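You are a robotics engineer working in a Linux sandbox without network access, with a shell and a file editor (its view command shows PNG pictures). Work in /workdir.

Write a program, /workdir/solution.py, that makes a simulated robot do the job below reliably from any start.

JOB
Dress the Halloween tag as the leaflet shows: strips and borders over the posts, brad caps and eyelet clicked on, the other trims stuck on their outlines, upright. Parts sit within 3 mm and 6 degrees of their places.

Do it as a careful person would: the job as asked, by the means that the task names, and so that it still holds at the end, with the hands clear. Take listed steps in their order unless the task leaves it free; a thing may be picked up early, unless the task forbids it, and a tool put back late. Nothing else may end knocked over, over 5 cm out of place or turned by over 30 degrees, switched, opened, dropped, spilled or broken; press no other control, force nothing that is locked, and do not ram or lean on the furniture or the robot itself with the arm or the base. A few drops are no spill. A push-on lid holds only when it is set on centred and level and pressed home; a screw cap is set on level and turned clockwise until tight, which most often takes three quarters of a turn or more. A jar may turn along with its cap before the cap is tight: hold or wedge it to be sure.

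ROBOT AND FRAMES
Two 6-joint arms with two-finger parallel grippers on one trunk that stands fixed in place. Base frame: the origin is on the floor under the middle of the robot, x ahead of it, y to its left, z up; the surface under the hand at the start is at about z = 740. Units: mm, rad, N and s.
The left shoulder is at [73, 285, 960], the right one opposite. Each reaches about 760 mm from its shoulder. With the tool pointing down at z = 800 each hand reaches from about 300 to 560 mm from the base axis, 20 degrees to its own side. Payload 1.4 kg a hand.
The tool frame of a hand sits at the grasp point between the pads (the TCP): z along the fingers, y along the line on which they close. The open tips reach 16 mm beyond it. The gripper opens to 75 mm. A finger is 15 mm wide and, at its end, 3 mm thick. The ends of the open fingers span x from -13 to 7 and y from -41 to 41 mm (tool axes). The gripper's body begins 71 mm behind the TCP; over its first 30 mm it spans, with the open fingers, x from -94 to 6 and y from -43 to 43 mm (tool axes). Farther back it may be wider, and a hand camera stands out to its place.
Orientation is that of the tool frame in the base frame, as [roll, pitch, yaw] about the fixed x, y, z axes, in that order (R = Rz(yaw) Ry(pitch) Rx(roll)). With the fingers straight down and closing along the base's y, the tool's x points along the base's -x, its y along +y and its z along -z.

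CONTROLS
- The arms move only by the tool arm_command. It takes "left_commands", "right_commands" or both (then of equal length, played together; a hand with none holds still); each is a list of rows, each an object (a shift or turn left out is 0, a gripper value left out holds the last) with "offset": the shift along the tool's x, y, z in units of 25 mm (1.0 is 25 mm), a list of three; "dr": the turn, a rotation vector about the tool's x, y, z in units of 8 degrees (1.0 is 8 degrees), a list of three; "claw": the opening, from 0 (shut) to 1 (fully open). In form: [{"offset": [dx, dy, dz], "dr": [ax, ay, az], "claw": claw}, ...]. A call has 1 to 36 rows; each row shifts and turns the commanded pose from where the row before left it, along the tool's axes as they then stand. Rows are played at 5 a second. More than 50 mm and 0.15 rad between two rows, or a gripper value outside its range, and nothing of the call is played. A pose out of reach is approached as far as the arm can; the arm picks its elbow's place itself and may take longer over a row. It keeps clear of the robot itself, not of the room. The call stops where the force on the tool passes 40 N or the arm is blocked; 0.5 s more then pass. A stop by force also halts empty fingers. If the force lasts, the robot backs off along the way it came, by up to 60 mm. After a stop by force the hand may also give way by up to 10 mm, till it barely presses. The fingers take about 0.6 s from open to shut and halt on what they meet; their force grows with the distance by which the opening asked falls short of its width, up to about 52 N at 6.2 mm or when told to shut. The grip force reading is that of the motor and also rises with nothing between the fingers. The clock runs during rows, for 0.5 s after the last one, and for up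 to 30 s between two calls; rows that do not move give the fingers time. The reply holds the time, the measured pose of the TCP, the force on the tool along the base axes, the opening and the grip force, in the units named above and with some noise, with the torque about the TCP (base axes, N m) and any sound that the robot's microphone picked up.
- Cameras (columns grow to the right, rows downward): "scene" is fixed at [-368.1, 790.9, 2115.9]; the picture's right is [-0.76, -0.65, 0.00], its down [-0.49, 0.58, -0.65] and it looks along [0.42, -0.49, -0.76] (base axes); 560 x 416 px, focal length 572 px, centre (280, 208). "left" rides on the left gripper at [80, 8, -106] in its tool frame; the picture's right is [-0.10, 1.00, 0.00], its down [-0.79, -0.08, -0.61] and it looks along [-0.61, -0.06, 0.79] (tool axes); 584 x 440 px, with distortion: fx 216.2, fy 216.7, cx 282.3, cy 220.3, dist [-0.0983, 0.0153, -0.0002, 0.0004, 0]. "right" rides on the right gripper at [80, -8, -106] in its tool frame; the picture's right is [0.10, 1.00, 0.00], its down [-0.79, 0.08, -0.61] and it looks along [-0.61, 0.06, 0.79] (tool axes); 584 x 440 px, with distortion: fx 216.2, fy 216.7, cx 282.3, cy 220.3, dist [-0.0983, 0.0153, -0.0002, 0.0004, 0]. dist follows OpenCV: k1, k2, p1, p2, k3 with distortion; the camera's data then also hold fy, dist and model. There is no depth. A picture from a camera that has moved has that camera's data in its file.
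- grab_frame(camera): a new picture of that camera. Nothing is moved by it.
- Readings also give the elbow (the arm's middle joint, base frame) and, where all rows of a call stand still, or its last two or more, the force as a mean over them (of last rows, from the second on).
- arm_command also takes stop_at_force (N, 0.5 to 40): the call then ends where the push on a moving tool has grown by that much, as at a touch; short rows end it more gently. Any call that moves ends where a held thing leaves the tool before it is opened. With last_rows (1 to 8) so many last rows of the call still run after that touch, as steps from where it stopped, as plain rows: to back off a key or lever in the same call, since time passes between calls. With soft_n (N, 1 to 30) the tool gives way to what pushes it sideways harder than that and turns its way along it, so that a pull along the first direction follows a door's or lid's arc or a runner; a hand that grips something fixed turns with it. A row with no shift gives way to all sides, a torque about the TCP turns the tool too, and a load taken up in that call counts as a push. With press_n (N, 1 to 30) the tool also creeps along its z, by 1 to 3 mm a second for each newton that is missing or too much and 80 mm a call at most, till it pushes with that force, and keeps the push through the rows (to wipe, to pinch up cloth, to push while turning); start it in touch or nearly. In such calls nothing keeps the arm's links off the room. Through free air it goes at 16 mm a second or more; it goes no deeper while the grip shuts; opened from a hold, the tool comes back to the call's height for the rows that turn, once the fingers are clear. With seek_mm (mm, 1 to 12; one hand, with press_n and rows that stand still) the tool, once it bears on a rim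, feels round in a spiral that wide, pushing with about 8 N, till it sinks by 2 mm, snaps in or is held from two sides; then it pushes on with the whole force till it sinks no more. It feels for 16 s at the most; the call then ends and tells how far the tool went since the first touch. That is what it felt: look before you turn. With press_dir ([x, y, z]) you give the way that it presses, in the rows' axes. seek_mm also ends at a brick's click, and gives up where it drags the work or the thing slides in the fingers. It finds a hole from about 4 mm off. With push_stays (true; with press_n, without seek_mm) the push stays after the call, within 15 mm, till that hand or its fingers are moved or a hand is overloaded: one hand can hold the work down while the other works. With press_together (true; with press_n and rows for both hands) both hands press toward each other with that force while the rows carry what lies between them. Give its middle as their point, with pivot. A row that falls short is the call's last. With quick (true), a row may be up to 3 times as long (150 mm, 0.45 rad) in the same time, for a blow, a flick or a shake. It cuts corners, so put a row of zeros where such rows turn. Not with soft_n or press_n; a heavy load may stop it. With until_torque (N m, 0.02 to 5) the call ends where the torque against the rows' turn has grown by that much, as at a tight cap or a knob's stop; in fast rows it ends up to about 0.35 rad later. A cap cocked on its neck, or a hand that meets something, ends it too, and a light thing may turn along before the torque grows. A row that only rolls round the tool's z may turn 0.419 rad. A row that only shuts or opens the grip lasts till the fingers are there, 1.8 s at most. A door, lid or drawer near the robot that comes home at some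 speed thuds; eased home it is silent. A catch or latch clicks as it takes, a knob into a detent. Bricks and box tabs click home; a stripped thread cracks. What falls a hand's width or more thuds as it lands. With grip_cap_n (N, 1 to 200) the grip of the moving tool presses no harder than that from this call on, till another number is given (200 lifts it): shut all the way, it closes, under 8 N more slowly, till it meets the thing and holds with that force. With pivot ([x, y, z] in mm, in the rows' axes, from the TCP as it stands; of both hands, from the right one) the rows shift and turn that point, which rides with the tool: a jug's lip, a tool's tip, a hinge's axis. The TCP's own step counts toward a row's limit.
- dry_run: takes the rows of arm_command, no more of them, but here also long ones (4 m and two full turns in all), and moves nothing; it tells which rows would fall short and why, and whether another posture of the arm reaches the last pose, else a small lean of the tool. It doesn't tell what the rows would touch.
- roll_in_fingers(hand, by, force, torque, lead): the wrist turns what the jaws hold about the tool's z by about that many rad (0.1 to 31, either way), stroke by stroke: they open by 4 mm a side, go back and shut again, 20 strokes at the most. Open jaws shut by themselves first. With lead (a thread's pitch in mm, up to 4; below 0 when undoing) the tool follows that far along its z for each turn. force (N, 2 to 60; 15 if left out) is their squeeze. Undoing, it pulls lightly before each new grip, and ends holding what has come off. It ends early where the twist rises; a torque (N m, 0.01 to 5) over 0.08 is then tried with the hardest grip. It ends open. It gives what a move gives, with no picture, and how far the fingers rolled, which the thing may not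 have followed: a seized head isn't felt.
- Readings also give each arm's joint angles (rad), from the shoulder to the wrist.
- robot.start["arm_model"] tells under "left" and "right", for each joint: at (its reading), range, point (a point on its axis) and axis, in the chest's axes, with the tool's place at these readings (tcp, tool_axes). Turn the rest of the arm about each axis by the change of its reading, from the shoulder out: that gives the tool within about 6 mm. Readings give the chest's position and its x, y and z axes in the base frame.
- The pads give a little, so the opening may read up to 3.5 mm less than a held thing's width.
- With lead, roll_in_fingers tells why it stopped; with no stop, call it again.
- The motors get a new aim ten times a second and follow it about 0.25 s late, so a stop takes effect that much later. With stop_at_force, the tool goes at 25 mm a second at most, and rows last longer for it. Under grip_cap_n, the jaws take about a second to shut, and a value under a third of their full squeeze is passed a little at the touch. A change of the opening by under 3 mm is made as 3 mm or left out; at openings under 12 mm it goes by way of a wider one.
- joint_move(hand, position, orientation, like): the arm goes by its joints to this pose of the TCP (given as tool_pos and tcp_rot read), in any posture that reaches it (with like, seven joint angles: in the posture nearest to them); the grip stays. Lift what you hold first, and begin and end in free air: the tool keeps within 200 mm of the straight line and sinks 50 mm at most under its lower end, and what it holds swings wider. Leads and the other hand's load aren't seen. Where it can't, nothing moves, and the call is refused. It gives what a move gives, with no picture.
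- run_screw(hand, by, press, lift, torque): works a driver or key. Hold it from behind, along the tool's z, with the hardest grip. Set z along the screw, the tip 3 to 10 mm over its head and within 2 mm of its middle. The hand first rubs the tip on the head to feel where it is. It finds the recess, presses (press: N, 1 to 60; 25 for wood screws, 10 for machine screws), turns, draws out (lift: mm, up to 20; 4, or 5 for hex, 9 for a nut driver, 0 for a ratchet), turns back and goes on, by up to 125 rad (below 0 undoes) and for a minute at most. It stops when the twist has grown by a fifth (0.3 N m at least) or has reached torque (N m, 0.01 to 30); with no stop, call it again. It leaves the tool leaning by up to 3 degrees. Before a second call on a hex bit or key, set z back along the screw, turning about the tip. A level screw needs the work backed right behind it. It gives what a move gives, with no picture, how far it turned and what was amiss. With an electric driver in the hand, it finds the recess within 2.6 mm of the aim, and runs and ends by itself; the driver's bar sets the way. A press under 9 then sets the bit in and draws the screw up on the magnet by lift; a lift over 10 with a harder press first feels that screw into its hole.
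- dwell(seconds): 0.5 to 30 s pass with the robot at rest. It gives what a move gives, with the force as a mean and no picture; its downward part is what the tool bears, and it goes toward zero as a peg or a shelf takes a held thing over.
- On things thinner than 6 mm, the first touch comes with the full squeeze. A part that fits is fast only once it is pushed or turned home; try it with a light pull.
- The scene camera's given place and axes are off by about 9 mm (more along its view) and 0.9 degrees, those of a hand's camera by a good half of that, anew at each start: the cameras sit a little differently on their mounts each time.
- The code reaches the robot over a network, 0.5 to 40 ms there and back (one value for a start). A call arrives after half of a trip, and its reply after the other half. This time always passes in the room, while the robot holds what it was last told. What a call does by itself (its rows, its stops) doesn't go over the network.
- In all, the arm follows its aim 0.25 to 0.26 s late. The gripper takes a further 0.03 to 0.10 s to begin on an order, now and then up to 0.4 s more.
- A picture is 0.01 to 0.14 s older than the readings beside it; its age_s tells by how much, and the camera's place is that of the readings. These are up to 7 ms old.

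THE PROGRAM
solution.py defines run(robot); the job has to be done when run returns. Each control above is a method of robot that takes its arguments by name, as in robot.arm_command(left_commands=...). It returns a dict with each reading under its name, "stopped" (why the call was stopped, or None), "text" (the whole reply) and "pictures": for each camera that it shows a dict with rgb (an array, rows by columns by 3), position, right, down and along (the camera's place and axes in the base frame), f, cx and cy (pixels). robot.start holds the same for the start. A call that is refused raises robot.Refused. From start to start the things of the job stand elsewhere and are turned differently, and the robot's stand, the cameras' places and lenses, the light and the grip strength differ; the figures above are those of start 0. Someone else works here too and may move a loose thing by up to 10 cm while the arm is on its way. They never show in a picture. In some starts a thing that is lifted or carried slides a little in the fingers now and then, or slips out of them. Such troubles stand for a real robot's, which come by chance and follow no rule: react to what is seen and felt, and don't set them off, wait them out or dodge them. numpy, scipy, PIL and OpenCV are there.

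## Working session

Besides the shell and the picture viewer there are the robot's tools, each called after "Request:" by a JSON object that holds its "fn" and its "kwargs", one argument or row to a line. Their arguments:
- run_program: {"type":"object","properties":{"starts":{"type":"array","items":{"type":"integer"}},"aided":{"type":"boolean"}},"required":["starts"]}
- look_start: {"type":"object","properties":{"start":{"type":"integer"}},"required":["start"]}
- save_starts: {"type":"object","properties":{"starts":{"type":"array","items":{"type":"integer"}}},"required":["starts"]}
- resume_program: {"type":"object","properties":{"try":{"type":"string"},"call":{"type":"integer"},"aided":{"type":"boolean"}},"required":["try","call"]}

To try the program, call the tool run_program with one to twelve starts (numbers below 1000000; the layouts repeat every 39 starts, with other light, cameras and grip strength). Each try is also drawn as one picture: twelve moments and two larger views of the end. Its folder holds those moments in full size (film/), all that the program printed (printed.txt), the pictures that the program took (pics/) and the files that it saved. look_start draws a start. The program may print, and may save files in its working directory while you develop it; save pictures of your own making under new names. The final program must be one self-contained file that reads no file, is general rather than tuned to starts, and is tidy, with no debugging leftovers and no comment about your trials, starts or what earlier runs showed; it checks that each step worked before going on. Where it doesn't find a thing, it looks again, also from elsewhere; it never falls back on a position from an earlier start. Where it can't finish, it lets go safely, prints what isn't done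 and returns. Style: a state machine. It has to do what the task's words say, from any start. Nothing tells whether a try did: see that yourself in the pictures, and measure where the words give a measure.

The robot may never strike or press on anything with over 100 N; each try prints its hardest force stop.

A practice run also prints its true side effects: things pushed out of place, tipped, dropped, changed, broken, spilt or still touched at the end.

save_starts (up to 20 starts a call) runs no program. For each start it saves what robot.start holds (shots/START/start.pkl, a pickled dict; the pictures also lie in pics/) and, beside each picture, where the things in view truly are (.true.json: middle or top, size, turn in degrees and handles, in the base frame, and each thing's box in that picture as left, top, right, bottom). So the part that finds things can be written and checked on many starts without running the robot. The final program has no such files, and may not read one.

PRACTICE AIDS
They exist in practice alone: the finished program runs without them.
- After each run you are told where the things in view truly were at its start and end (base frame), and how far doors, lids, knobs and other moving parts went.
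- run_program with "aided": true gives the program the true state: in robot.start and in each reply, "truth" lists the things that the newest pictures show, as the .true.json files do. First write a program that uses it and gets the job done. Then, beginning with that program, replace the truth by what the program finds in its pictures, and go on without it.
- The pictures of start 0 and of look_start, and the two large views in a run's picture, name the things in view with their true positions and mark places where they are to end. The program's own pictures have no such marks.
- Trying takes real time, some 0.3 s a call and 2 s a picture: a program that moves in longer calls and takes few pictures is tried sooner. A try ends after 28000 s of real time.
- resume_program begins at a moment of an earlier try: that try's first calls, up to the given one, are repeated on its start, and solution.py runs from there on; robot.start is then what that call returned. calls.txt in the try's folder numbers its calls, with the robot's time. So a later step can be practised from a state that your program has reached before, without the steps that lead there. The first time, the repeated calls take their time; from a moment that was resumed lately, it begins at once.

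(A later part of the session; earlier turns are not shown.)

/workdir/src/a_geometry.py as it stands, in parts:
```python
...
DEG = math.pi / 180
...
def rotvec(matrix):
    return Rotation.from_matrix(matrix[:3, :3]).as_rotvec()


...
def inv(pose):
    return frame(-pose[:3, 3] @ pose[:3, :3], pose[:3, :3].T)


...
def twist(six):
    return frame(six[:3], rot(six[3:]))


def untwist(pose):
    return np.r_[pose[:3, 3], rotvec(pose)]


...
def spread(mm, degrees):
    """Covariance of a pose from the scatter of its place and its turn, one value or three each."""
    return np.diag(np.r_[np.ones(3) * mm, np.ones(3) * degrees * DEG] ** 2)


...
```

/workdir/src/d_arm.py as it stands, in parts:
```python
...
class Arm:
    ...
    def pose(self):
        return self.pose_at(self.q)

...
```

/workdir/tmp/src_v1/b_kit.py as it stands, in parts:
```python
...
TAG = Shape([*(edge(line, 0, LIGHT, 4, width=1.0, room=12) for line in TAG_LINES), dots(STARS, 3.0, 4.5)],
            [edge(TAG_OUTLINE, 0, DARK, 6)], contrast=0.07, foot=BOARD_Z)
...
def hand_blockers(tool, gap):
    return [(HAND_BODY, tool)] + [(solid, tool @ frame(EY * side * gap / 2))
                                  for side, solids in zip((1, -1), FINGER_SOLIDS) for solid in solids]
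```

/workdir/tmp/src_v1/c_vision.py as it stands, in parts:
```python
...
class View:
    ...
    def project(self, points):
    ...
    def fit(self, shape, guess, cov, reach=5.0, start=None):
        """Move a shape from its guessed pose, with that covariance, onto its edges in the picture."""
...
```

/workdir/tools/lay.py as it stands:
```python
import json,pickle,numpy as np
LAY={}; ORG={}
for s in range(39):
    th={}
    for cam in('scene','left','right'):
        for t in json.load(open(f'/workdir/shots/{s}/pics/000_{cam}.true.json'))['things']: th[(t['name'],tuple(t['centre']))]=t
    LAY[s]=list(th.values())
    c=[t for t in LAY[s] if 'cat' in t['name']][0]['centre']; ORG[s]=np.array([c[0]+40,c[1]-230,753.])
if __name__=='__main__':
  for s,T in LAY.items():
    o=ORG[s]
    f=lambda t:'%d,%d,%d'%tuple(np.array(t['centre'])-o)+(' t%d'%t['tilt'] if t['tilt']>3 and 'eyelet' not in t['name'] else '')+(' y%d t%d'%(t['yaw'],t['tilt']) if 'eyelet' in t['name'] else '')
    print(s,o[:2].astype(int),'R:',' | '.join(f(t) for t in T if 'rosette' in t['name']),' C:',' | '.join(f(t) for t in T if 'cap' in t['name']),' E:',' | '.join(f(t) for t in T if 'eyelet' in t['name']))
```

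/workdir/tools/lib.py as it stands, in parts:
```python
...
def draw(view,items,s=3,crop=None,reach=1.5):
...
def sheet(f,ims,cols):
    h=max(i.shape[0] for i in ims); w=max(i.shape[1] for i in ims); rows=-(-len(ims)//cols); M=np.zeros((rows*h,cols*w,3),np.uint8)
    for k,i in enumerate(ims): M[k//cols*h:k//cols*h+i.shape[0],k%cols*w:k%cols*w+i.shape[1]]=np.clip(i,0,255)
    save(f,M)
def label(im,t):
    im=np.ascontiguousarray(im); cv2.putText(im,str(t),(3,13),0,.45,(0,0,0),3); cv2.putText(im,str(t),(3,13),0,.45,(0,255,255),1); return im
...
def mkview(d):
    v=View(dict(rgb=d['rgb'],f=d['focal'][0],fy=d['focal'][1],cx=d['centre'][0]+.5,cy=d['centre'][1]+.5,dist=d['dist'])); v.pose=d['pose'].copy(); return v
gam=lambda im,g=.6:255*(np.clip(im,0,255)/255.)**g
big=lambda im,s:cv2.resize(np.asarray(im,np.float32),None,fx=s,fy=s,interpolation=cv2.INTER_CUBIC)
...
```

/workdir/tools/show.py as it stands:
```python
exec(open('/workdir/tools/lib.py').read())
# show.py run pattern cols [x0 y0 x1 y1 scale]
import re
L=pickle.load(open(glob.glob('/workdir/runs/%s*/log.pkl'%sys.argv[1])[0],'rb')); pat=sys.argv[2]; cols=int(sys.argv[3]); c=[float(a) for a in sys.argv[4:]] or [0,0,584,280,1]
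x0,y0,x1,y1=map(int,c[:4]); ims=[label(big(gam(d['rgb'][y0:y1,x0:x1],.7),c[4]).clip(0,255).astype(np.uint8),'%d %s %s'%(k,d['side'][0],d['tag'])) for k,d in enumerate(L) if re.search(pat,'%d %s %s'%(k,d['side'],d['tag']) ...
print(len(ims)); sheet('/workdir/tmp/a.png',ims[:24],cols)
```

View /workdir/runs/027_start20/film.png

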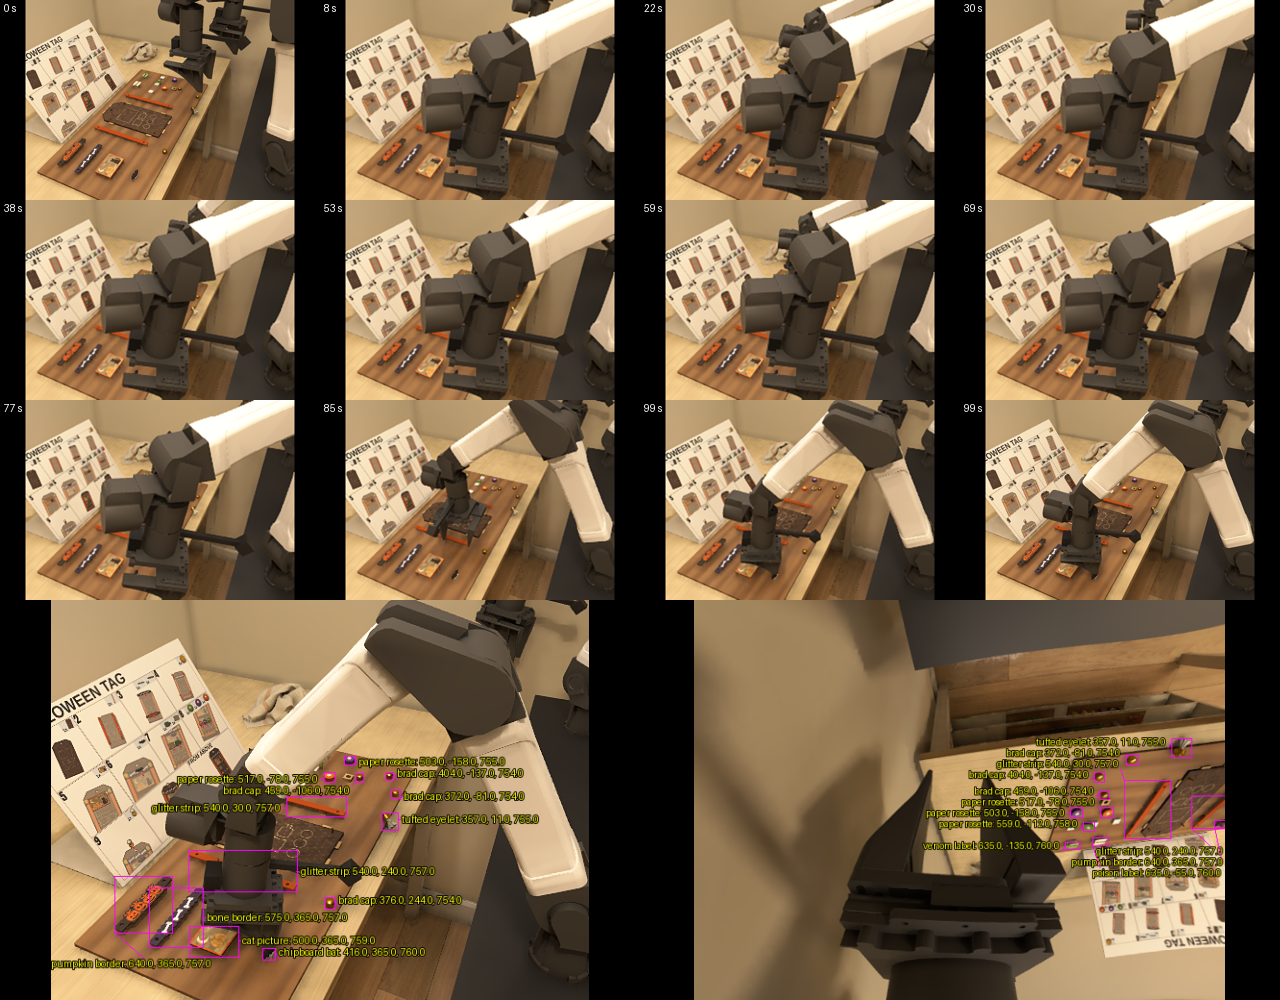

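```bash
cd /workdir; tail -n 32 runs/027_start20/calls.txt | cut -c1-100 | tr '\n' ';'; cat > tools/sc.py <<'E'
exec(open('/workdir/tools/lib.py').read())
from lay import ORG
import json
ims=[]
for s in map(int,sys.argv[1:]):
    im=cv2.imread(f'/workdir/shots/{s}/pics/000_scene.png')[...,::-1]
    ims.append(label(im.copy(),f'{s} {ORG[s][:2]}'))
sheet('/workdir/tmp/a.png',ims,3)
E
python3 tools/sc.py 20 0 16 3 22 12
```

```text
40 49.0 s dry_run;41 53.0 s arm_command;42 53.0 s grab_frame;43 53.1 s dry_run;44 58.8 s arm_command;45 58.8 s grab_frame;46 58.9 s dry_run;47 64.1 s arm_command;48 64.1 s grab_frame;49 64.3 s dry_run;50 69.0 s arm_command;51 69.0 s grab_frame;52 69.2 s dry_run;53 76.6 s arm_command;54 76.7 s dry_run;55 80.0 s arm_command;56 80.0 s grab_frame;57 80.3 s dry_run;58 84.7 s arm_command;59 84.7 s grab_frame;60 84.9 s dry_run;61 87.7 s arm_command;62 87.7 s grab_frame;63 87.8 s dry_run;64 91.6 s arm_command;65 91.6 s grab_frame;66 91.7 s dry_run;67 94.8 s arm_command;68 94.9 s grab_frame;69 95.0 s dry_run;70 99.3 s arm_command;71 99.4 s grab_frame;
```

View /workdir/tmp/a.png

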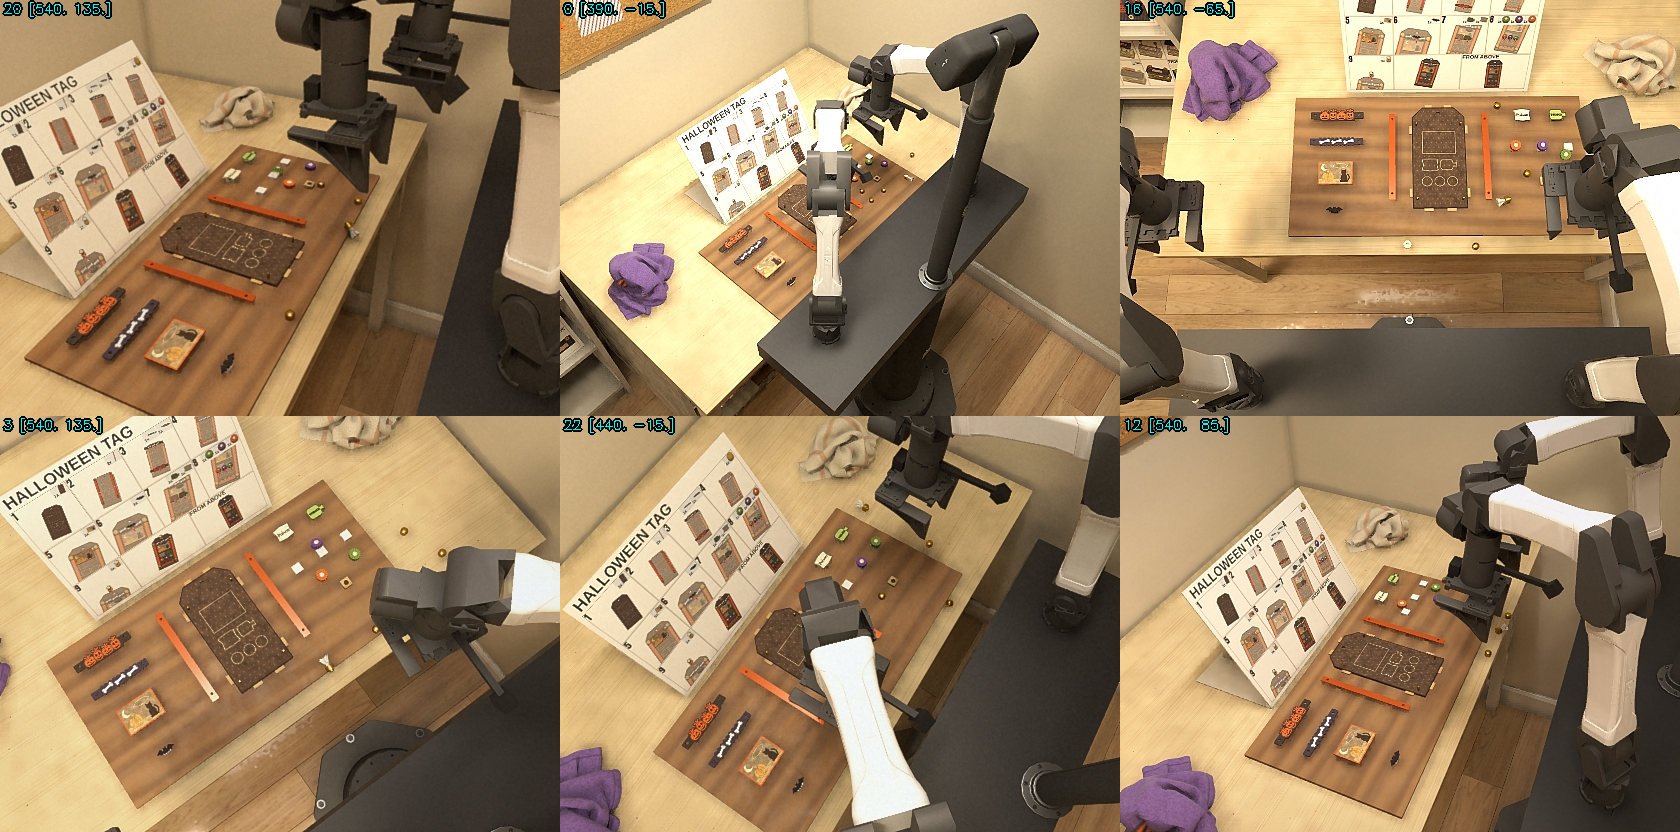

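```bash
cd /workdir; cat > tmp/w.py <<'E'
exec(open('/workdir/tools/lib.py').read())
from lay import ORG
import json
def hit(s,px,z):
    d=pickle.load(open(f'/workdir/shots/{s}/start.pkl','rb'))['pictures']['scene']
    r=np.array(d['along'])+np.array(d['right'])*(px[0]-d['cx'])/d['f']+np.array(d['down'])*(px[1]-d['cy'])/d['f']; p=np.array(d['position'])
    return p+r*(z-p[2])/r[2]-ORG[s]
print('table corner far right', hit(12,(177,71),740), hit(0,(249,49),740), 'near right',hit(20,(428,120),740),hit(22,(475,68),740),hit(3,(545,127),740))
print('skirting',hit(20,(400,320),0),hit(20,(470,335),0),hit(0,(500,228),0),hit(0,(555,255),0),hit(12,(395,250),0))
print('cloth right',hit(16,(470,65),745),hit(16,(520,98),745),hit(16,(500,36),745),hit(22,(240,50),745),hit(22,(300,70),745),hit(12,(228,125),745),hit(12,(285,122),745))
print('cloth left',hit(16,(157,65),745),hit(16,(100,125),745))
E
python3 tmp/w.py; python3 tools/lay.py
```

```text
table corner far right [ 596.33 -628.2   -13.  ] [ 648.15 -656.95  -13.  ] near right [-215.56 -664.87  -13.  ] [-228.5 -659.5  -13. ] [-249.35 -602.23  -13.  ]
skirting [-238.09 -675.31 -753.  ] [-461.62 -704.8  -753.  ] [ -471.17 -1137.27  -753.  ] [ -732.69 -1154.48  -753.  ] [-182.03 -837.31 -753.  ]
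cloth right [ 239.95 -364.92   -8.  ] [ 153.62 -473.82   -8.  ] [ 319.47 -445.32   -8.  ] [ 279.61 -393.08   -8.  ] [ 124.   -421.74   -8.  ] [ 299.59 -406.31   -8.  ] [ 154.89 -482.95   -8.  ]
cloth left [236.44 382.63  -8.  ] [ 80.4  503.38  -8.  ]
0 [390 -15] R: -7,-181,2 | -38,-297,2 | 5,-269,2  C: -106,-207,1 | -103,-149,1 | -57,-159,1 | -77,-399,-7  E: -134,-299,4 y-168 t92
1 [490 -15] R: -29,-199,2 | 20,-230,10 | -21,-278,2  C: -92,-287,1 | -87,-232,1 | -138,-128,1 | -203,-299,-7  E: -151,-28,4 y-45 t92
2 [490  85] R: -38,-183,2 | 26,-283,10 | -26,-251,2  C: -208,70,-7 | -101,-143,1 | -199,-18,-7 t180 | 155,-371,-7  E: -30,-367,-4 y-87 t92
3 [540 135] R: -20,-200,2 | 39,-231,4 t21 | -23,-279,2  C: -39,-394,-7 | -168,-221,1 | -120,-427,-7 | -195,-307,-7  E: -170,-103,4 y-3 t92
4 [540 -15] R: -18,-186,2 | 20,-230,10 | 20,-290,10  C: -91,-180,1 | -90,-232,1 | -174,-307,1 | -105,-355,-7 t180  E: -131,-396,-4 y147 t92
5 [490  85] R: 20,-170,10 | 20,-230,10 | -28,-296,2  C: -97,-363,-7 | -129,84,1 | -167,-149,1 | -201,-197,-7  E: -112,-170,4 y-112 t92
6 [440  35] R: -24,-181,2 | 20,-230,10 | 20,-290,10  C: -60,-446,-7 | 66,-385,-7 | -101,-373,-7 | -208,-191,-7  E: -148,-397,-4 y169 t92
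7 [490 -15] R: 29,-144,2 | -38,-269,2 | 36,-246,4 t22  C: 132,-278,1 | -45,-163,1 | 70,-353,-7 t180 | 138,-352,-7  E: -155,-55,4 y52 t92
8 [490  35] R: 38,-151,2 | 20,-230,10 | -30,-286,2  C: -22,-393,-7 | -177,-140,1 | -204,-234,-7 | 20,-357,-7  E: -107,-280,4 y-180 t92
9 [540 -15] R: -27,-130,2 | -37,-259,2 | 20,-290,10  C: -112,-140,1 | -210,111,-7 | -203,-194,-7 | -175,-376,-7  E: -164,-3,4 y-90 t92
10 [440 -65] R: 4,-188,4 t20 | 36,-271,4 t19 | -40,-270,2  C: 97,-371,-7 | -205,-214,-7 t180 | -96,-255,1 | -191,48,-7  E: -89,-186,4 y-13 t92
11 [440 -15] R: -33,-172,2 | 20,-230,10 | 20,-290,10  C: -159,64,1 | -162,125,1 | -167,-106,1 | -126,-257,1  E: -211,-65,-4 y156 t92
12 [540  85] R: 39,-191,2 | -36,-246,2 | -15,-285,2  C: -204,-123,-7 | 219,-238,-7 | -212,-268,-7 | -26,-327,1  E: -209,-208,-4 y154 t92
13 [490  85] R: 2,-228,5 t33 | -37,-261,2 | 20,-290,10  C: -171,14,1 | -68,-400,-7 | -163,-370,-7 | -167,-182,1  E: -203,-271,-4 y-138 t92
14 [490  35] R: 2,-146,2 | -4,-300,2 | -26,-237,2  C: -210,-44,-7 | 94,-351,-7 t180 | 58,-233,1 | -120,-371,-7  E: -140,107,4 y120 t92
15 [390  35] R: -16,-213,2 | 25,-270,4 t20 | -27,-271,2  C: -94,-225,1 | 23,-325,1 | -162,27,1 | -150,-138,1  E: -192,-141,-4 y-168 t92
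16 [540 -65] R: 20,-170,10 | 20,-230,10 | 1,-281,4 t21  C: -200,73,-7 t180 | -204,-74,-7 | -42,-194,1 | 124,-137,1  E: -106,-138,4 y106 t92
17 [390  85] R: -1,-193,2 | -33,-270,2 | 20,-290,10  C: 54,-401,-7 | -131,-267,1 | -212,-171,-7 | -108,-391,-7  E: -92,-189,4 y-166 t92
18 [390  85] R: -36,-187,2 | 20,-230,10 | 40,-299,4 t20  C: -26,-371,-7 | -147,-81,1 | -173,-140,1 | -141,-5,1  E: -126,-391,-4 y-108 t92
19 [390 -15] R: -7,-148,2 | 2,-236,5 t34 | 20,-290,10  C: -173,66,1 | -173,-175,1 | -72,-313,1 | -136,-101,1  E: 138,-281,4 y162 t92
20 [540 135] R: -23,-213,2 | -37,-293,2 | 19,-247,5 t35  C: -164,109,1 | -102,-315,1 | -168,-216,1 | -81,-241,1  E: -183,-124,2 y155 t120
21 [440 -65] R: -17,-186,2 | 31,-256,2 | -33,-300,2  C: -101,-414,-7 | -170,-390,-7 | -140,-149,1 | 119,-384,-7  E: 140,-280,4 y8 t98
22 [440 -15] R: 19,-133,2 | 20,-230,10 | 20,-290,10  C: -81,-360,-7 | -57,-188,1 | -189,-252,-4 t35 | -144,4,1  E: 98,-364,-4 y-87 t92
23 [440  35] R: -40,-140,2 | -1,-231,2 | -12,-280,2  C: -210,-46,-7 | -208,98,-7 | 239,-249,-7 | 97,-329,1  E: -5,-366,-4 y134 t92
24 [490  35] R: -2,-140,2 | 20,-230,10 | -29,-275,2  C: 142,-137,1 | -207,85,-7 | 193,-271,-7 | -184,-375,-7  E: -211,25,-4 y107 t92
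25 [540 -15] R: -26,-196,2 | 20,-230,10 | -20,-290,2  C: -138,-127,1 | -204,-56,-7 | 126,-107,1 | 133,-289,1  E: -103,-262,4 y58 t92
26 [440 -15] R: -17,-127,2 | 20,-230,10 | 20,-290,10  C: -92,-326,1 | -49,-263,1 | -169,-289,1 | -150,-102,1  E: -99,-387,-4 y148 t92
27 [440 -15] R: 12,-193,2 | 36,-249,4 t19 | -36,-276,2  C: -209,173,-7 | -79,-274,1 | 62,-306,1 | -206,38,-7  E: 169,-260,-4 y2 t92
28 [440 -15] R: -29,-142,2 | 20,-230,10 | -31,-299,2  C: -178,66,1 | 46,-325,1 | -144,-107,1 | -166,-388,-7  E: 103,-359,-4 y-132 t92
29 [490 -15] R: -37,-168,2 | -21,-239,2 | 2,-286,5 t33  C: -33,-325,1 | -67,-281,1 | -209,108,-7 | -154,-86,1  E: -136,90,4 y-2 t92
30 [490  35] R: -28,-164,2 | -39,-237,2 | -3,-287,2  C: -80,-209,1 | 59,-282,1 | -154,70,1 | -189,-258,-7  E: -188,-324,1 y149 t113
31 [490  35] R: -32,-125,2 | -13,-238,2 | 20,-290,10  C: -155,26,1 | 50,-355,-7 t180 | 46,-374,-7 | -105,-327,1  E: -211,-142,-4 y-101 t92
32 [390 -15] R: -7,-147,2 | -30,-264,2 | 20,-290,10  C: 220,-298,-7 | 172,-273,-7 | 9,-418,-7 | -120,-232,1  E: -72,-375,-4 y131 t92
33 [390 -15] R: 16,-126,2 | 4,-253,2 | 20,-290,10  C: 126,-114,1 | 102,-378,-7 | -152,-70,1 | -108,-362,-7  E: -169,-352,-4 y-180 t92
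34 [440  35] R: 17,-123,5 t30 | -32,-277,2 | -18,-231,2  C: -124,92,1 | -129,-402,-7 | -108,-164,1 | 90,-349,-7  E: 165,-287,-4 y6 t92
35 [490  35] R: 3,-149,2 | -27,-250,2 | 23,-263,2  C: -199,-178,-7 t180 | 31,-326,1 | -74,-141,1 | -149,44,1  E: -211,-105,-4 y110 t92
36 [440 135] R: 8,-133,2 | 20,-230,10 | -33,-253,2  C: -181,-354,-7 t180 | -103,-262,1 | -207,50,-7 | -98,-213,1  E: 58,-144,4 y-45 t92
37 [490 -15] R: -39,-197,2 | 39,-236,5 t31 | 20,-290,10  C: -208,-11,-7 | -74,-411,-7 | -210,-63,-7 | 211,-311,-7  E: -52,-155,4 y130 t92
38 [440  85] R: -36,-184,2 | 20,-230,10 | -10,-285,2  C: -194,-142,-7 | -150,-170,1 | 140,-296,1 | -153,-254,1  E: -163,21,4 y-33 t92
```

```bash
cd /workdir; python3 tools/show.py 027_start2/ . 5 0 0 584 440 0.65 2>&1 | tail -2 || true; sed -i "s#'/workdir/runs/%s\*/log.pkl'%sys.argv\[1\])\[0\]#'/workdir/runs/%s/log.pkl'%sys.argv[1])[0]#" tools/show.py; python3 tools/show.py 027_start2 . 5 0 0 584 440 0.65
```

```text
                       ~~~~~~~~~~~~~~~~~~~~~~~~~~~~~~~~~~~~~~~~~~~~~~~~~~^^^
IndexError: list index out of range
23
```

View /workdir/tmp/a.png

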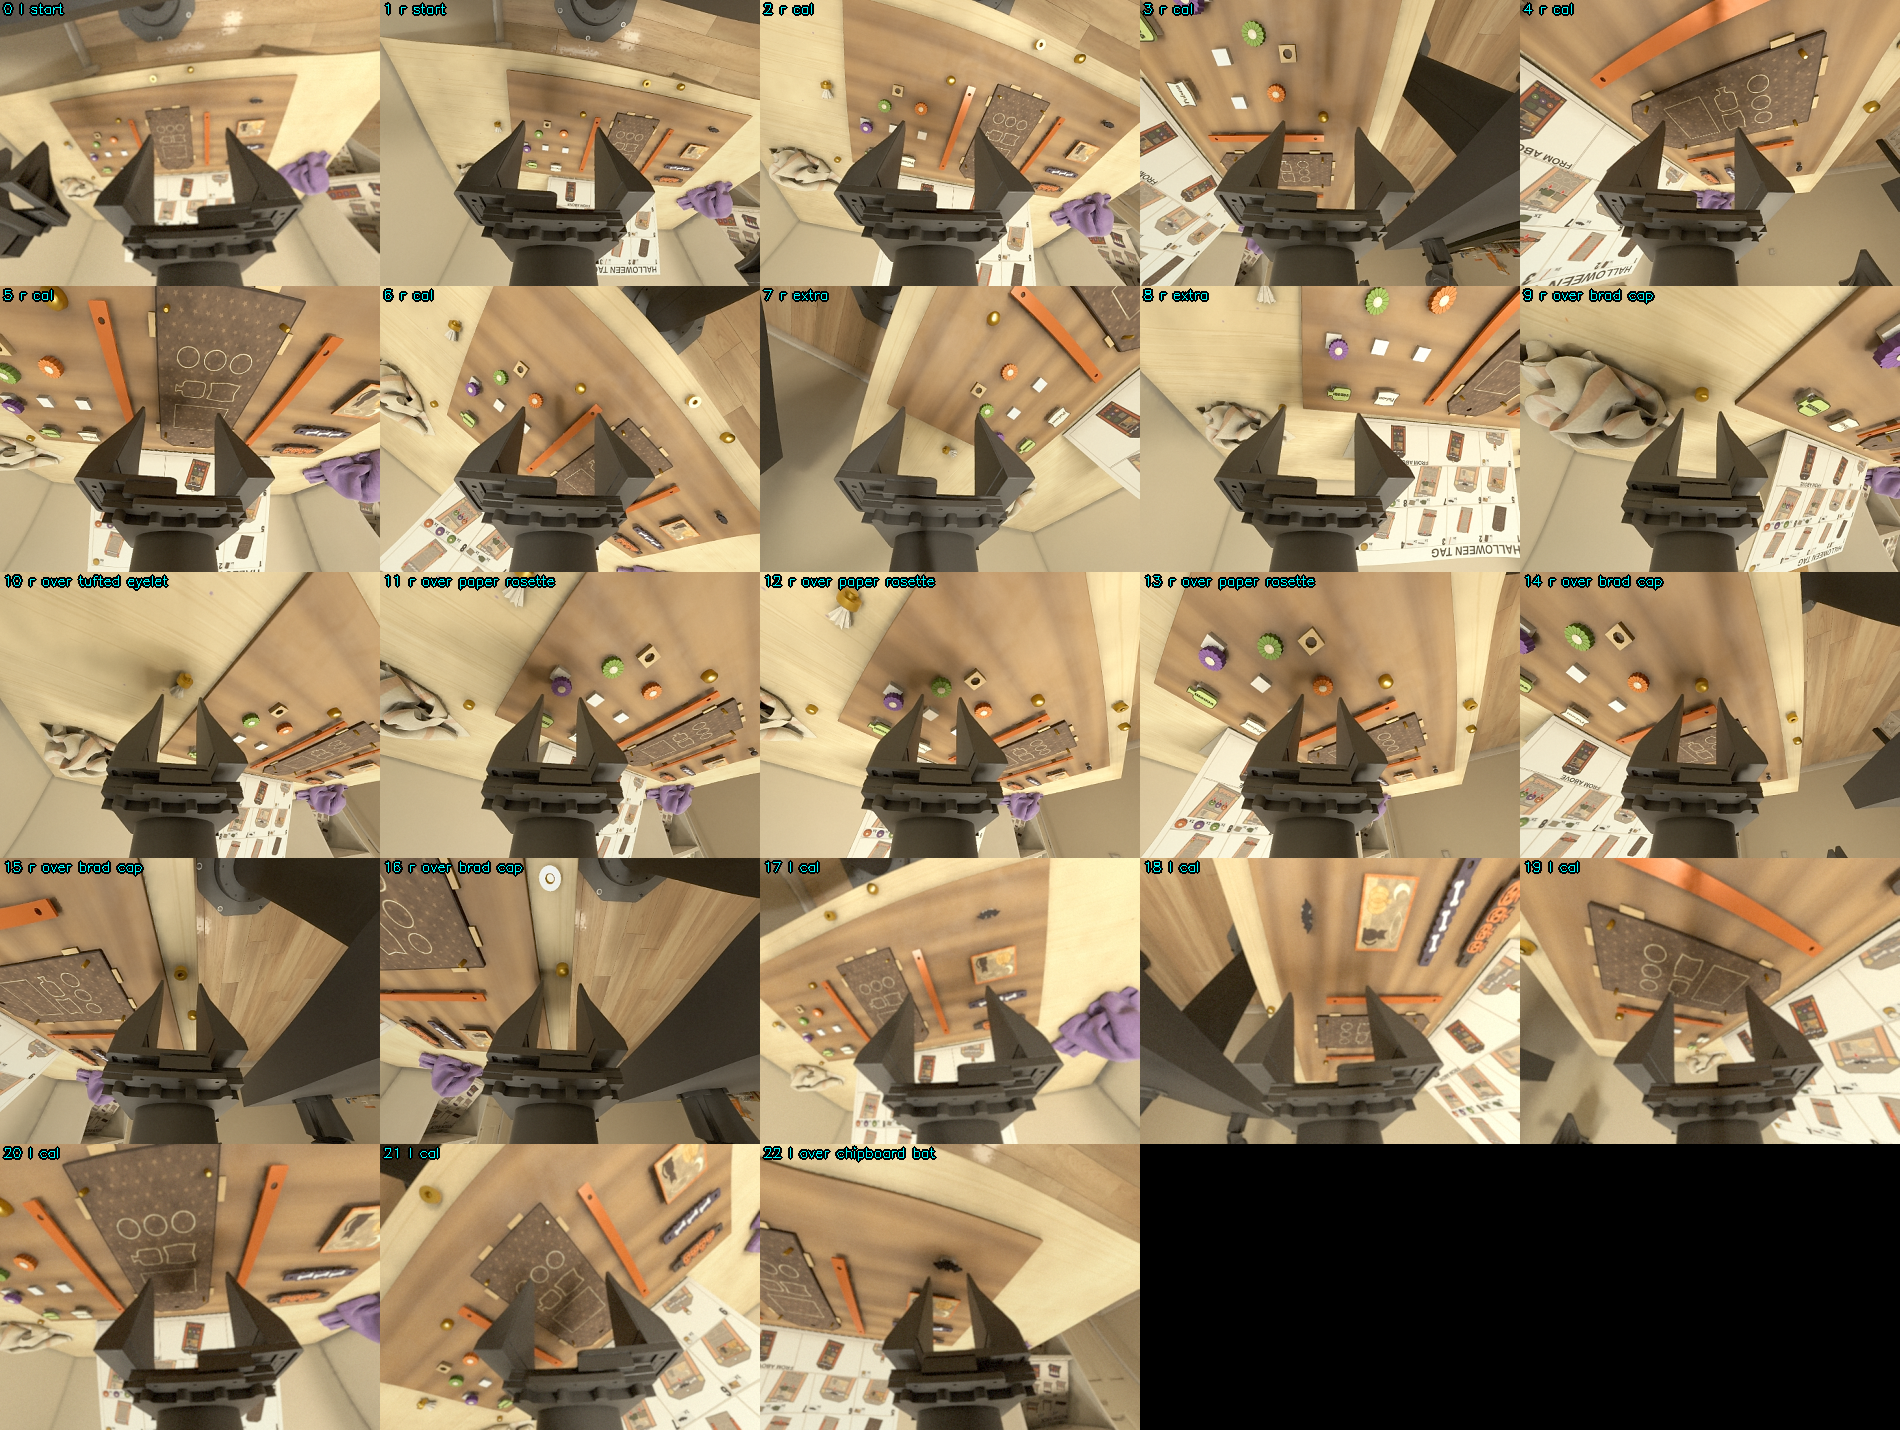

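```bash
cd /workdir; cat > tools/r1.py <<'E'
exec(open('/workdir/tools/lib.py').read())
ims=[]
for s in (2,4,7,12,16,20,22,31):
    for k,d in enumerate(pickle.load(open(f'/workdir/runs/027_start{s}/log.pkl','rb'))):
        if d['tag'].startswith('over') and sys.argv[1] in d['tag']:
            v=mkview(d); p=v.project(d['true'][None])[0]; h=int(sys.argv[2])
            im=cv2.getRectSubPix(d['rgb'],(2*h,2*h),(float(p[0]),float(p[1])))
            im=big(gam(im,.7),160/(2*h)).clip(0,255).astype(np.uint8); cv2.drawMarker(im,(80,80),(0,0,255),0,5)
            ims.append(label(im,f"{s}.{k} t{d['thing']['tilt']:.0f} n{d['tagfit'][1] if d['tagfit'] else 0}"))
sheet('/workdir/tmp/a.png',ims,8)
E
python3 tools/r1.py cap 20
```

```text
(no output)
```

View /workdir/tmp/a.png

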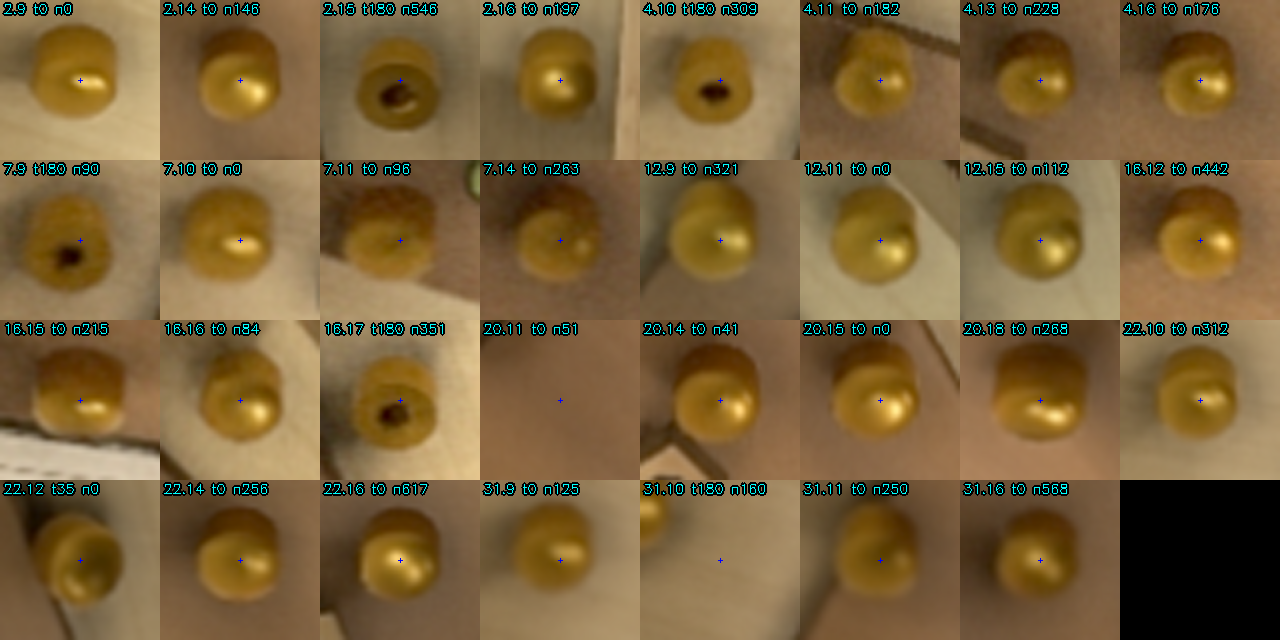

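```bash
cd /workdir; python3 tools/r1.py ros 28; cp tmp/a.png tmp/b.png; python3 tools/r1.py eye 34; python3 -c "
import cv2,numpy as np
cv2.imwrite('tmp/a.png',np.r_[cv2.imread('tmp/b.png'),cv2.imread('tmp/a.png')])"; python3 -c "
import sys; sys.path.insert(0,'tools')
from lay import LAY
for t in LAY[20]:
    if 'ros' in t['name'] or 'eye' in t['name'] or 'cap' in t['name']: print(t)"
```

```text
{'name': 'paper rosette', 'centre': [517.0, -78.0, 755.0], 'size': [23.0, 23.0, 13.0], 'yaw': -81.0, 'tilt': 0, 'foot_top_z': [748.0, 761.0], 'box': [265, 231, 276, 241]}
{'name': 'paper rosette', 'centre': [503.0, -158.0, 755.0], 'size': [23.0, 23.0, 13.0], 'yaw': 146.0, 'tilt': 0, 'foot_top_z': [748.0, 761.0], 'box': [229, 224, 240, 235]}
{'name': 'paper rosette', 'centre': [559.0, -112.0, 758.0], 'size': [23.0, 23.0, 13.0], 'yaw': -180.0, 'tilt': 35, 'foot_top_z': [746.0, 770.0], 'box': [251, 244, 261, 254]}
{'name': 'brad cap', 'centre': [376.0, 244.0, 754.0], 'size': [16.0, 16.0, 12.0], 'yaw': -51.0, 'tilt': 0, 'foot_top_z': [748.0, 760.0], 'box': [428, 190, 438, 199]}
{'name': 'brad cap', 'centre': [438.0, -180.0, 754.0], 'size': [16.0, 16.0, 12.0], 'yaw': -74.0, 'tilt': 0, 'foot_top_z': [748.0, 760.0]}
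{'name': 'brad cap', 'centre': [372.0, -81.0, 754.0], 'size': [16.0, 16.0, 12.0], 'yaw': -84.0, 'tilt': 0, 'foot_top_z': [748.0, 760.0], 'box': [269, 174, 278, 184]}
{'name': 'brad cap', 'centre': [459.0, -106.0, 754.0], 'size': [16.0, 16.0, 12.0], 'yaw': 171.0, 'tilt': 0, 'foot_top_z': [748.0, 760.0], 'box': [255, 210, 263, 219]}
{'name': 'tufted eyelet', 'centre': [357.0, 11.0, 755.0], 'size': [18.0, 18.0, 31.0], 'yaw': 155.0, 'tilt': 120, 'foot_top_z': [739.0, 771.0], 'box': [318, 166, 334, 185]}
```

View /workdir/tmp/a.png

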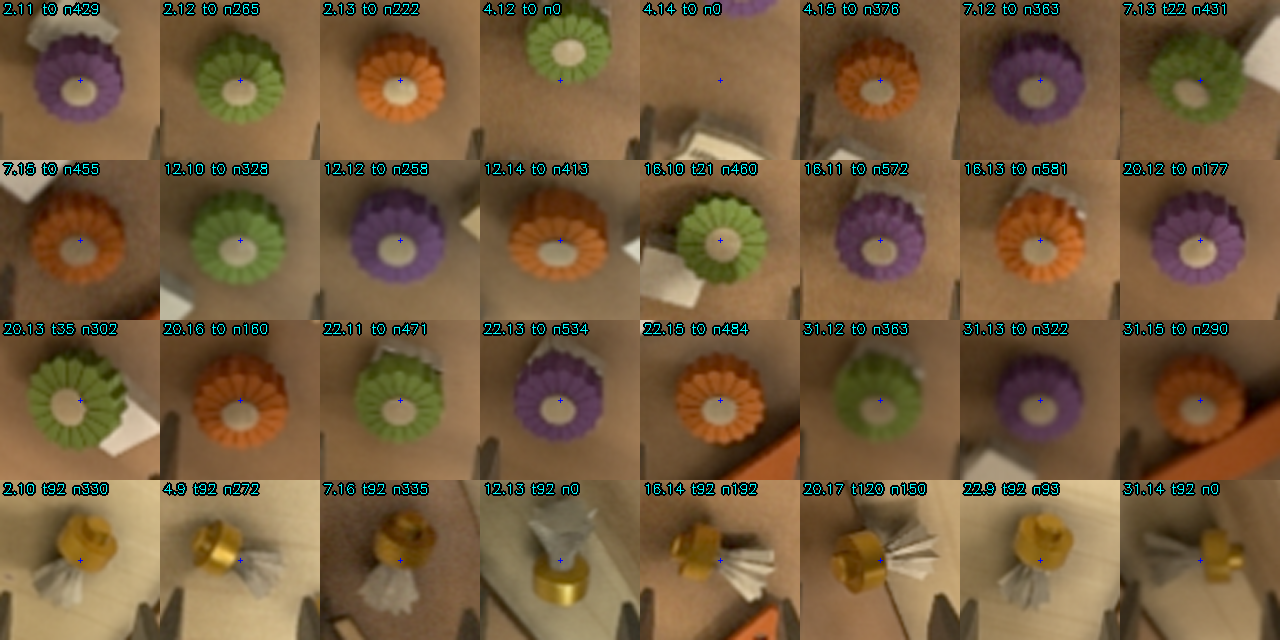

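```bash
cd /workdir; cat > tmp/w.py <<'E'
exec(open('/workdir/tools/lib.py').read())
L=pickle.load(open('/workdir/runs/027_start4/log.pkl','rb')); ims=[]
for k in range(9,16):
    d=L[k]; print(k,d['tag'],d['true'],d['tagfit'],untwist(inv(d['before'])@d['pose'])*[1,1,1,57,57,57],d['tool'][:3,3],d['q'])
    if k in (11,12,14):
        v=mkview(d); ims.append(draw(v,[(TAG,np.eye(4))],1))
sheet('/workdir/tmp/a.png',ims,3)
E
python3 tmp/w.py
```

```text
9 over tufted eyelet [-131. -396.   -4.] (np.float64(0.8192771084337349), 272) [ 0.27  0.88 -0.52 -0.02  0.03 -0.12] [-134.28 -395.87   34.77] [-0.28  0.64  1.77  0.66  1.51 -0.32]
10 over brad cap [-105. -355.   -7.] (np.float64(0.7882653061224489), 309) [-0.26  0.21  0.16 -0.01 -0.06  0.03] [-106.4  -356.63   32.47] [-0.17  0.7   1.68  0.69  1.5  -0.33]
11 over brad cap [-174. -307.    1.] (np.float64(0.7878787878787878), 182) [-0.07 -0.41  0.    0.04 -0.02  0.02] [-176.56 -308.84   40.22] [-0.06  0.45  2.07  0.55  1.5  -0.33]
12 over paper rosette [  20. -290.   10.] None [0. 0. 0. 0. 0. 0.] [  19.47 -291.79   51.9 ] [-0.01  1.22  0.6   1.23  1.5  -0.33]
13 over brad cap [ -90. -232.    1.] (np.float64(0.7972027972027972), 228) [-0.21  0.33  0.01 -0.06 -0.06  0.03] [ -92.79 -233.94   40.87] [ 0.13  0.72  1.61  0.74  1.5  -0.33]
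14 over paper rosette [  20. -230.   10.] None [0. 0. 0. 0. 0. 0.] [  16.62 -230.52   45.14] [ 0.11  1.27  0.53  1.27  1.5  -0.33]
15 over paper rosette [ -18. -186.    2.] (np.float64(0.8468468468468469), 376) [ 1.03 -1.73  0.59  0.39  0.17  0.05] [ -24.07 -188.77   36.08] [ 0.2   1.04  1.02  1.02  1.49 -0.33]
```

View /workdir/tmp/a.png

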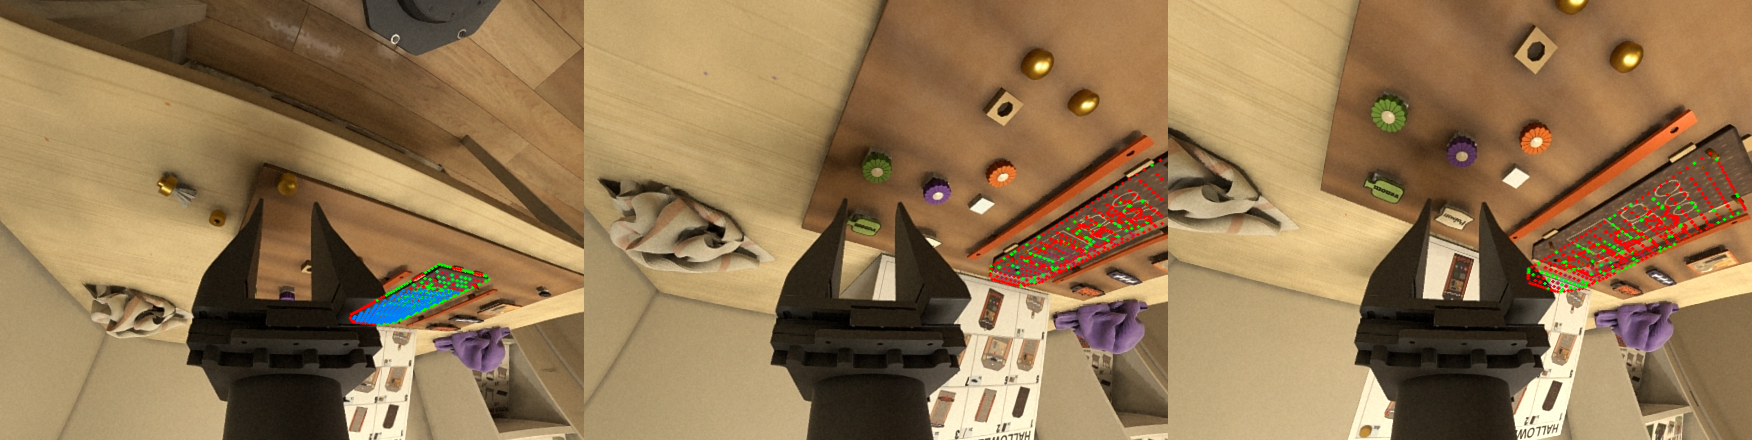

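```bash
cd /workdir; cat > tmp/w.py <<'E'
exec(open('/workdir/tools/lib.py').read())
L=pickle.load(open('/workdir/runs/027_start4/log.pkl','rb')); ims=[]
for k in (12,14):
    d=L[k]; v=mkview(d); v.blockers=hand_blockers(d['tool'],d['gap'])
    best=None
    rng=np.random.default_rng(0)
    for t in range(300):
        v.pose=d['pose']@twist(rng.normal(size=6)*[8,8,8,.06,.03,.03]); v.blockers=hand_blockers(v.pose@inv(d['mount']),d['gap'])
        f=v.fit(TAG,np.eye(4),spread(10,3),8)
        if best is None or f.count>best[0]: best=(f.count,f.score,inv(f.pose)@v.pose)
    T=best[2]@inv(d['mount']); print(k,best[:2],'true tool',T[:3,3],'thought',d['tool'][:3,3],'turn in tool axes',rotvec(inv(d['tool'])@T)/DEG, d['q'])
for s in (2,4,7,12,16,20,22,31):
    for k,d in enumerate(pickle.load(open(f'/workdir/runs/027_start{s}/log.pkl','rb'))):
        if d['q'][2]<.95: print(s,k,d['tag'],d['q'],d['tagfit'] and d['tagfit'][1],untwist(inv(d['before'])@d['pose'])*[1,1,1,57,57,57])
E
python3 tmp/w.py; ls runs/027_start4/pics | head -50 | tr '\n' ' '
```

```text
12 (434, np.float64(0.8066914498141264)) true tool [  26.7  -291.05   59.63] thought [  19.47 -291.79   51.9 ] turn in tool axes [ 0.61 -1.59 -0.06] [-0.01  1.22  0.6   1.23  1.5  -0.33]
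14 (573, np.float64(0.8514115898959881)) true tool [  34.42 -224.74   65.11] thought [  16.62 -230.52   45.14] turn in tool axes [ 1.37 -4.23 -0.52] [ 0.11  1.27  0.53  1.27  1.5  -0.33]
2 2 cal [0.52 0.92 0.83 1.44 1.5  0.38] 419 [-1.61  0.33 -0.53 -0.18  0.12 -0.05]
2 4 cal [ 0.68  1.18  0.65  0.95  1.42 -0.31] 630 [-2.99 -0.28 -1.48  0.44 -0.46 -0.06]
2 5 cal [0.71 1.23 0.55 1.13 1.7  0.73] 596 [ 0.19 -0.91 -1.05  0.24  0.09 -0.06]
2 6 cal [0.69 1.11 0.74 1.47 1.77 0.16] 109 [ 1.03  0.68  0.22 -0.35  0.2  -0.06]
2 9 over brad cap [-0.01  1.21  0.72  0.77  1.4  -0.3 ] None [0. 0. 0. 0. 0. 0.]
2 16 over brad cap [ 1.13  1.07  0.93  0.93  1.46 -0.3 ] 197 [-0.58 -0.15 -0.25  0.05 -0.09  0.03]
2 21 cal [0.57 1.14 0.79 1.4  1.83 0.01] 531 [ 0.04  0.81  0.46 -0.17 -0.04 -0.1 ]
4 4 cal [ 0.44  1.11  0.79  1.05  1.36 -0.56] 597 [ 2.07 -0.52 -1.74  0.29  0.07  0.16]
4 5 cal [0.48 1.14 0.74 1.11 1.67 0.47] 597 [-0.64  0.64  0.26  0.05 -0.03  0.06]
4 8 extra [-0.01  1.11  0.6   1.25  1.56  0.01] 390 [ 0.57  1.57 -0.32 -0.27  0.04  0.01]
4 12 over paper rosette [-0.01  1.22  0.6   1.23  1.5  -0.33] None [0. 0. 0. 0. 0. 0.]
4 14 over paper rosette [ 0.11  1.27  0.53  1.27  1.5  -0.33] None [0. 0. 0. 0. 0. 0.]
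4 17 cal [0.34 0.92 0.84 1.45 1.56 0.19] 381 [ 5.45 -0.7  -3.02 -0.43 -0.3  -0.38]
4 19 cal [ 0.53  1.24  0.55  1.05  1.4  -0.47] 617 [-1.59 -1.66 -0.95  0.41 -0.18 -0.07]
4 20 cal [0.55 1.12 0.76 1.04 1.71 0.55] 590 [ 0.05 -0.01  0.87  0.25 -0.05 -0.1 ]
4 21 cal [0.6  1.12 0.71 1.49 1.84 0.05] 160 [-0.18  0.49  0.17 -0.2  -0.07 -0.06]
7 6 cal [0.63 1.06 0.86 1.39 1.79 0.09] 412 [ 0.21  0.46 -0.2  -0.18  0.04  0.02]
7 9 over brad cap [-0.14  1.1   0.9   0.96  1.49 -0.3 ] 90 [ 0.37 -0.8   0.04  0.15  0.17 -0.01]
7 10 over brad cap [-0.15  1.14  0.86  0.72  1.4  -0.3 ] None [0. 0. 0. 0. 0. 0.]
7 21 cal [0.64 1.02 0.94 1.4  1.82 0.1 ] 294 [ 0.18  0.51  0.59 -0.23  0.11 -0.1 ]
12 2 cal [0.46 0.89 0.91 1.38 1.54 0.24] 311 [ 4.41  1.91 -1.59 -0.05  0.06 -0.23]
12 4 cal [ 0.62  1.2   0.59  0.98  1.42 -0.45] 570 [ 0.96 -1.79 -3.15  0.18  0.09  0.07]
12 5 cal [0.64 1.13 0.7  1.05 1.71 0.58] 544 [ 0.08  0.04  0.73  0.33 -0.02  0.05]
12 6 cal [0.64 1.08 0.77 1.43 1.81 0.05] 42 [ 0.21  0.49 -0.02 -0.2   0.1   0.02]
12 8 extra [0.17 1.03 0.76 1.04 1.62 0.13] 234 [ 0.59  0.25 -0.19  0.06  0.07 -0.05]
12 20 cal [ 0.51  1.17  0.68  1.46  1.83 -0.02] 511 [-0.43  0.08  0.87 -0.08  0.   -0.16]
16 7 cal [ 0.52  1.1   0.81  1.4   1.8  -0.04] 417 [-0.2   0.25  0.4  -0.16 -0.09  0.18]
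16 9 extra [-0.11  1.14  0.57  1.19  1.52 -0.1 ] 307 [ 0.14  0.71  0.23 -0.12  0.05  0.17]
16 11 over paper rosette [ 0.01  1.07  0.91  1.01  1.49 -0.34] 572 [-0.2  -0.22 -0.08  0.06 -0.01  0.01]
16 13 over paper rosette [ 0.13  1.09  0.86  1.03  1.48 -0.34] 581 [-0.04 -0.11 -0.12  0.05  0.01  0.01]
16 18 cal [0.44 0.91 0.87 1.41 1.59 0.25] 331 [-0.32 -2.21 -3.47  0.41  0.67  0.43]
16 20 cal [ 0.6   1.1   0.77  0.9   1.44 -0.45] 570 [-1.45 -0.64 -1.08  0.38 -0.03 -0.16]
16 21 cal [0.63 1.16 0.68 1.05 1.74 0.59] 555 [-0.26 -0.23  0.16  0.21 -0.04 -0.08]
16 22 cal [0.64 1.09 0.75 1.44 1.84 0.04] 49 [-0.22  0.29  0.01 -0.11 -0.05 -0.01]
20 5 cal [ 0.64  0.98  0.94  1.23  1.5  -0.85] 292 [ 4.2   0.77 -1.14  0.   -0.15 -0.06]
20 6 cal [ 0.61  1.09  0.76  1.04  1.42 -0.42] 467 [ 1.6  -0.39  0.3   0.1   0.11  0.02]
20 7 cal [0.63 1.15 0.65 1.2  1.71 0.61] 449 [-1.19  0.5   0.81  0.31 -0.31 -0.01]
20 8 cal [0.63 1.15 0.65 1.2  1.71 0.61] 448 [-0.12  0.19  0.02  0.07 -0.02  0.01]
20 10 extra [0.24 1.04 0.74 1.18 1.63 0.23] 310 [-0.19 -2.73  0.1   0.46  0.01 -0.24]
20 16 over paper rosette [ 0.45  1.27  0.57  1.22  1.5  -0.35] 160 [ 2.55 -0.81  0.31  0.26  0.42 -0.09]
20 18 over brad cap [ 1.02  1.2   0.82  0.5   1.55 -0.  ] 268 [-0.09  2.09  1.45 -0.26 -0.14  0.05]
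20 23 cal [ 0.46  1.21  0.65  1.35  1.85 -0.05] 565 [-2.47 -3.95 -0.54  0.1   0.34  0.01]
22 6 cal [0.74 1.18 0.7  1.47 1.83 0.16] 533 [ 0.26  0.11  0.17 -0.18 -0.02  0.16]
22 21 cal [0.78 1.14 0.76 1.4  1.79 0.19] 488 [ 0.38 -0.01 -0.09 -0.09  0.08 -0.03]
31 5 cal [0.64 1.04 0.94 0.96 1.69 0.59] 578 [ 0.37 -0.78 -0.68  0.22 -0.03  0.04]
31 21 cal [0.62 1.14 0.73 1.47 1.83 0.02] 467 [ 0.03  0.53 -0.13 -0.12 -0.02 -0.09]
000_left.json 000_left.png 000_right.json 000_right.png 000_scene.json 000_scene.png 006_right.json 006_right.png 010_right.json 010_right.png 013_right.json 013_right.png 017_right.json 017_right.png 020_right.json 020_right.png 024_right.json 024_right.png 027_right.json 027_right.png 031_right.json 031_right.png 034_right.json 034_right.png 038_right.json 038_right.png 042_right.json 042_right.png 045_right.json 045_right.png 049_right.json 049_right.png 052_right.json 052_right.png 056_right.json 056_right.png 062_left.json 062_left.png 065_left.json 065_left.png 069_left.json 069_left.png 072_left.json 072_left.png 076_left.json 076_left.png 079_left.json 079_left.png 
```

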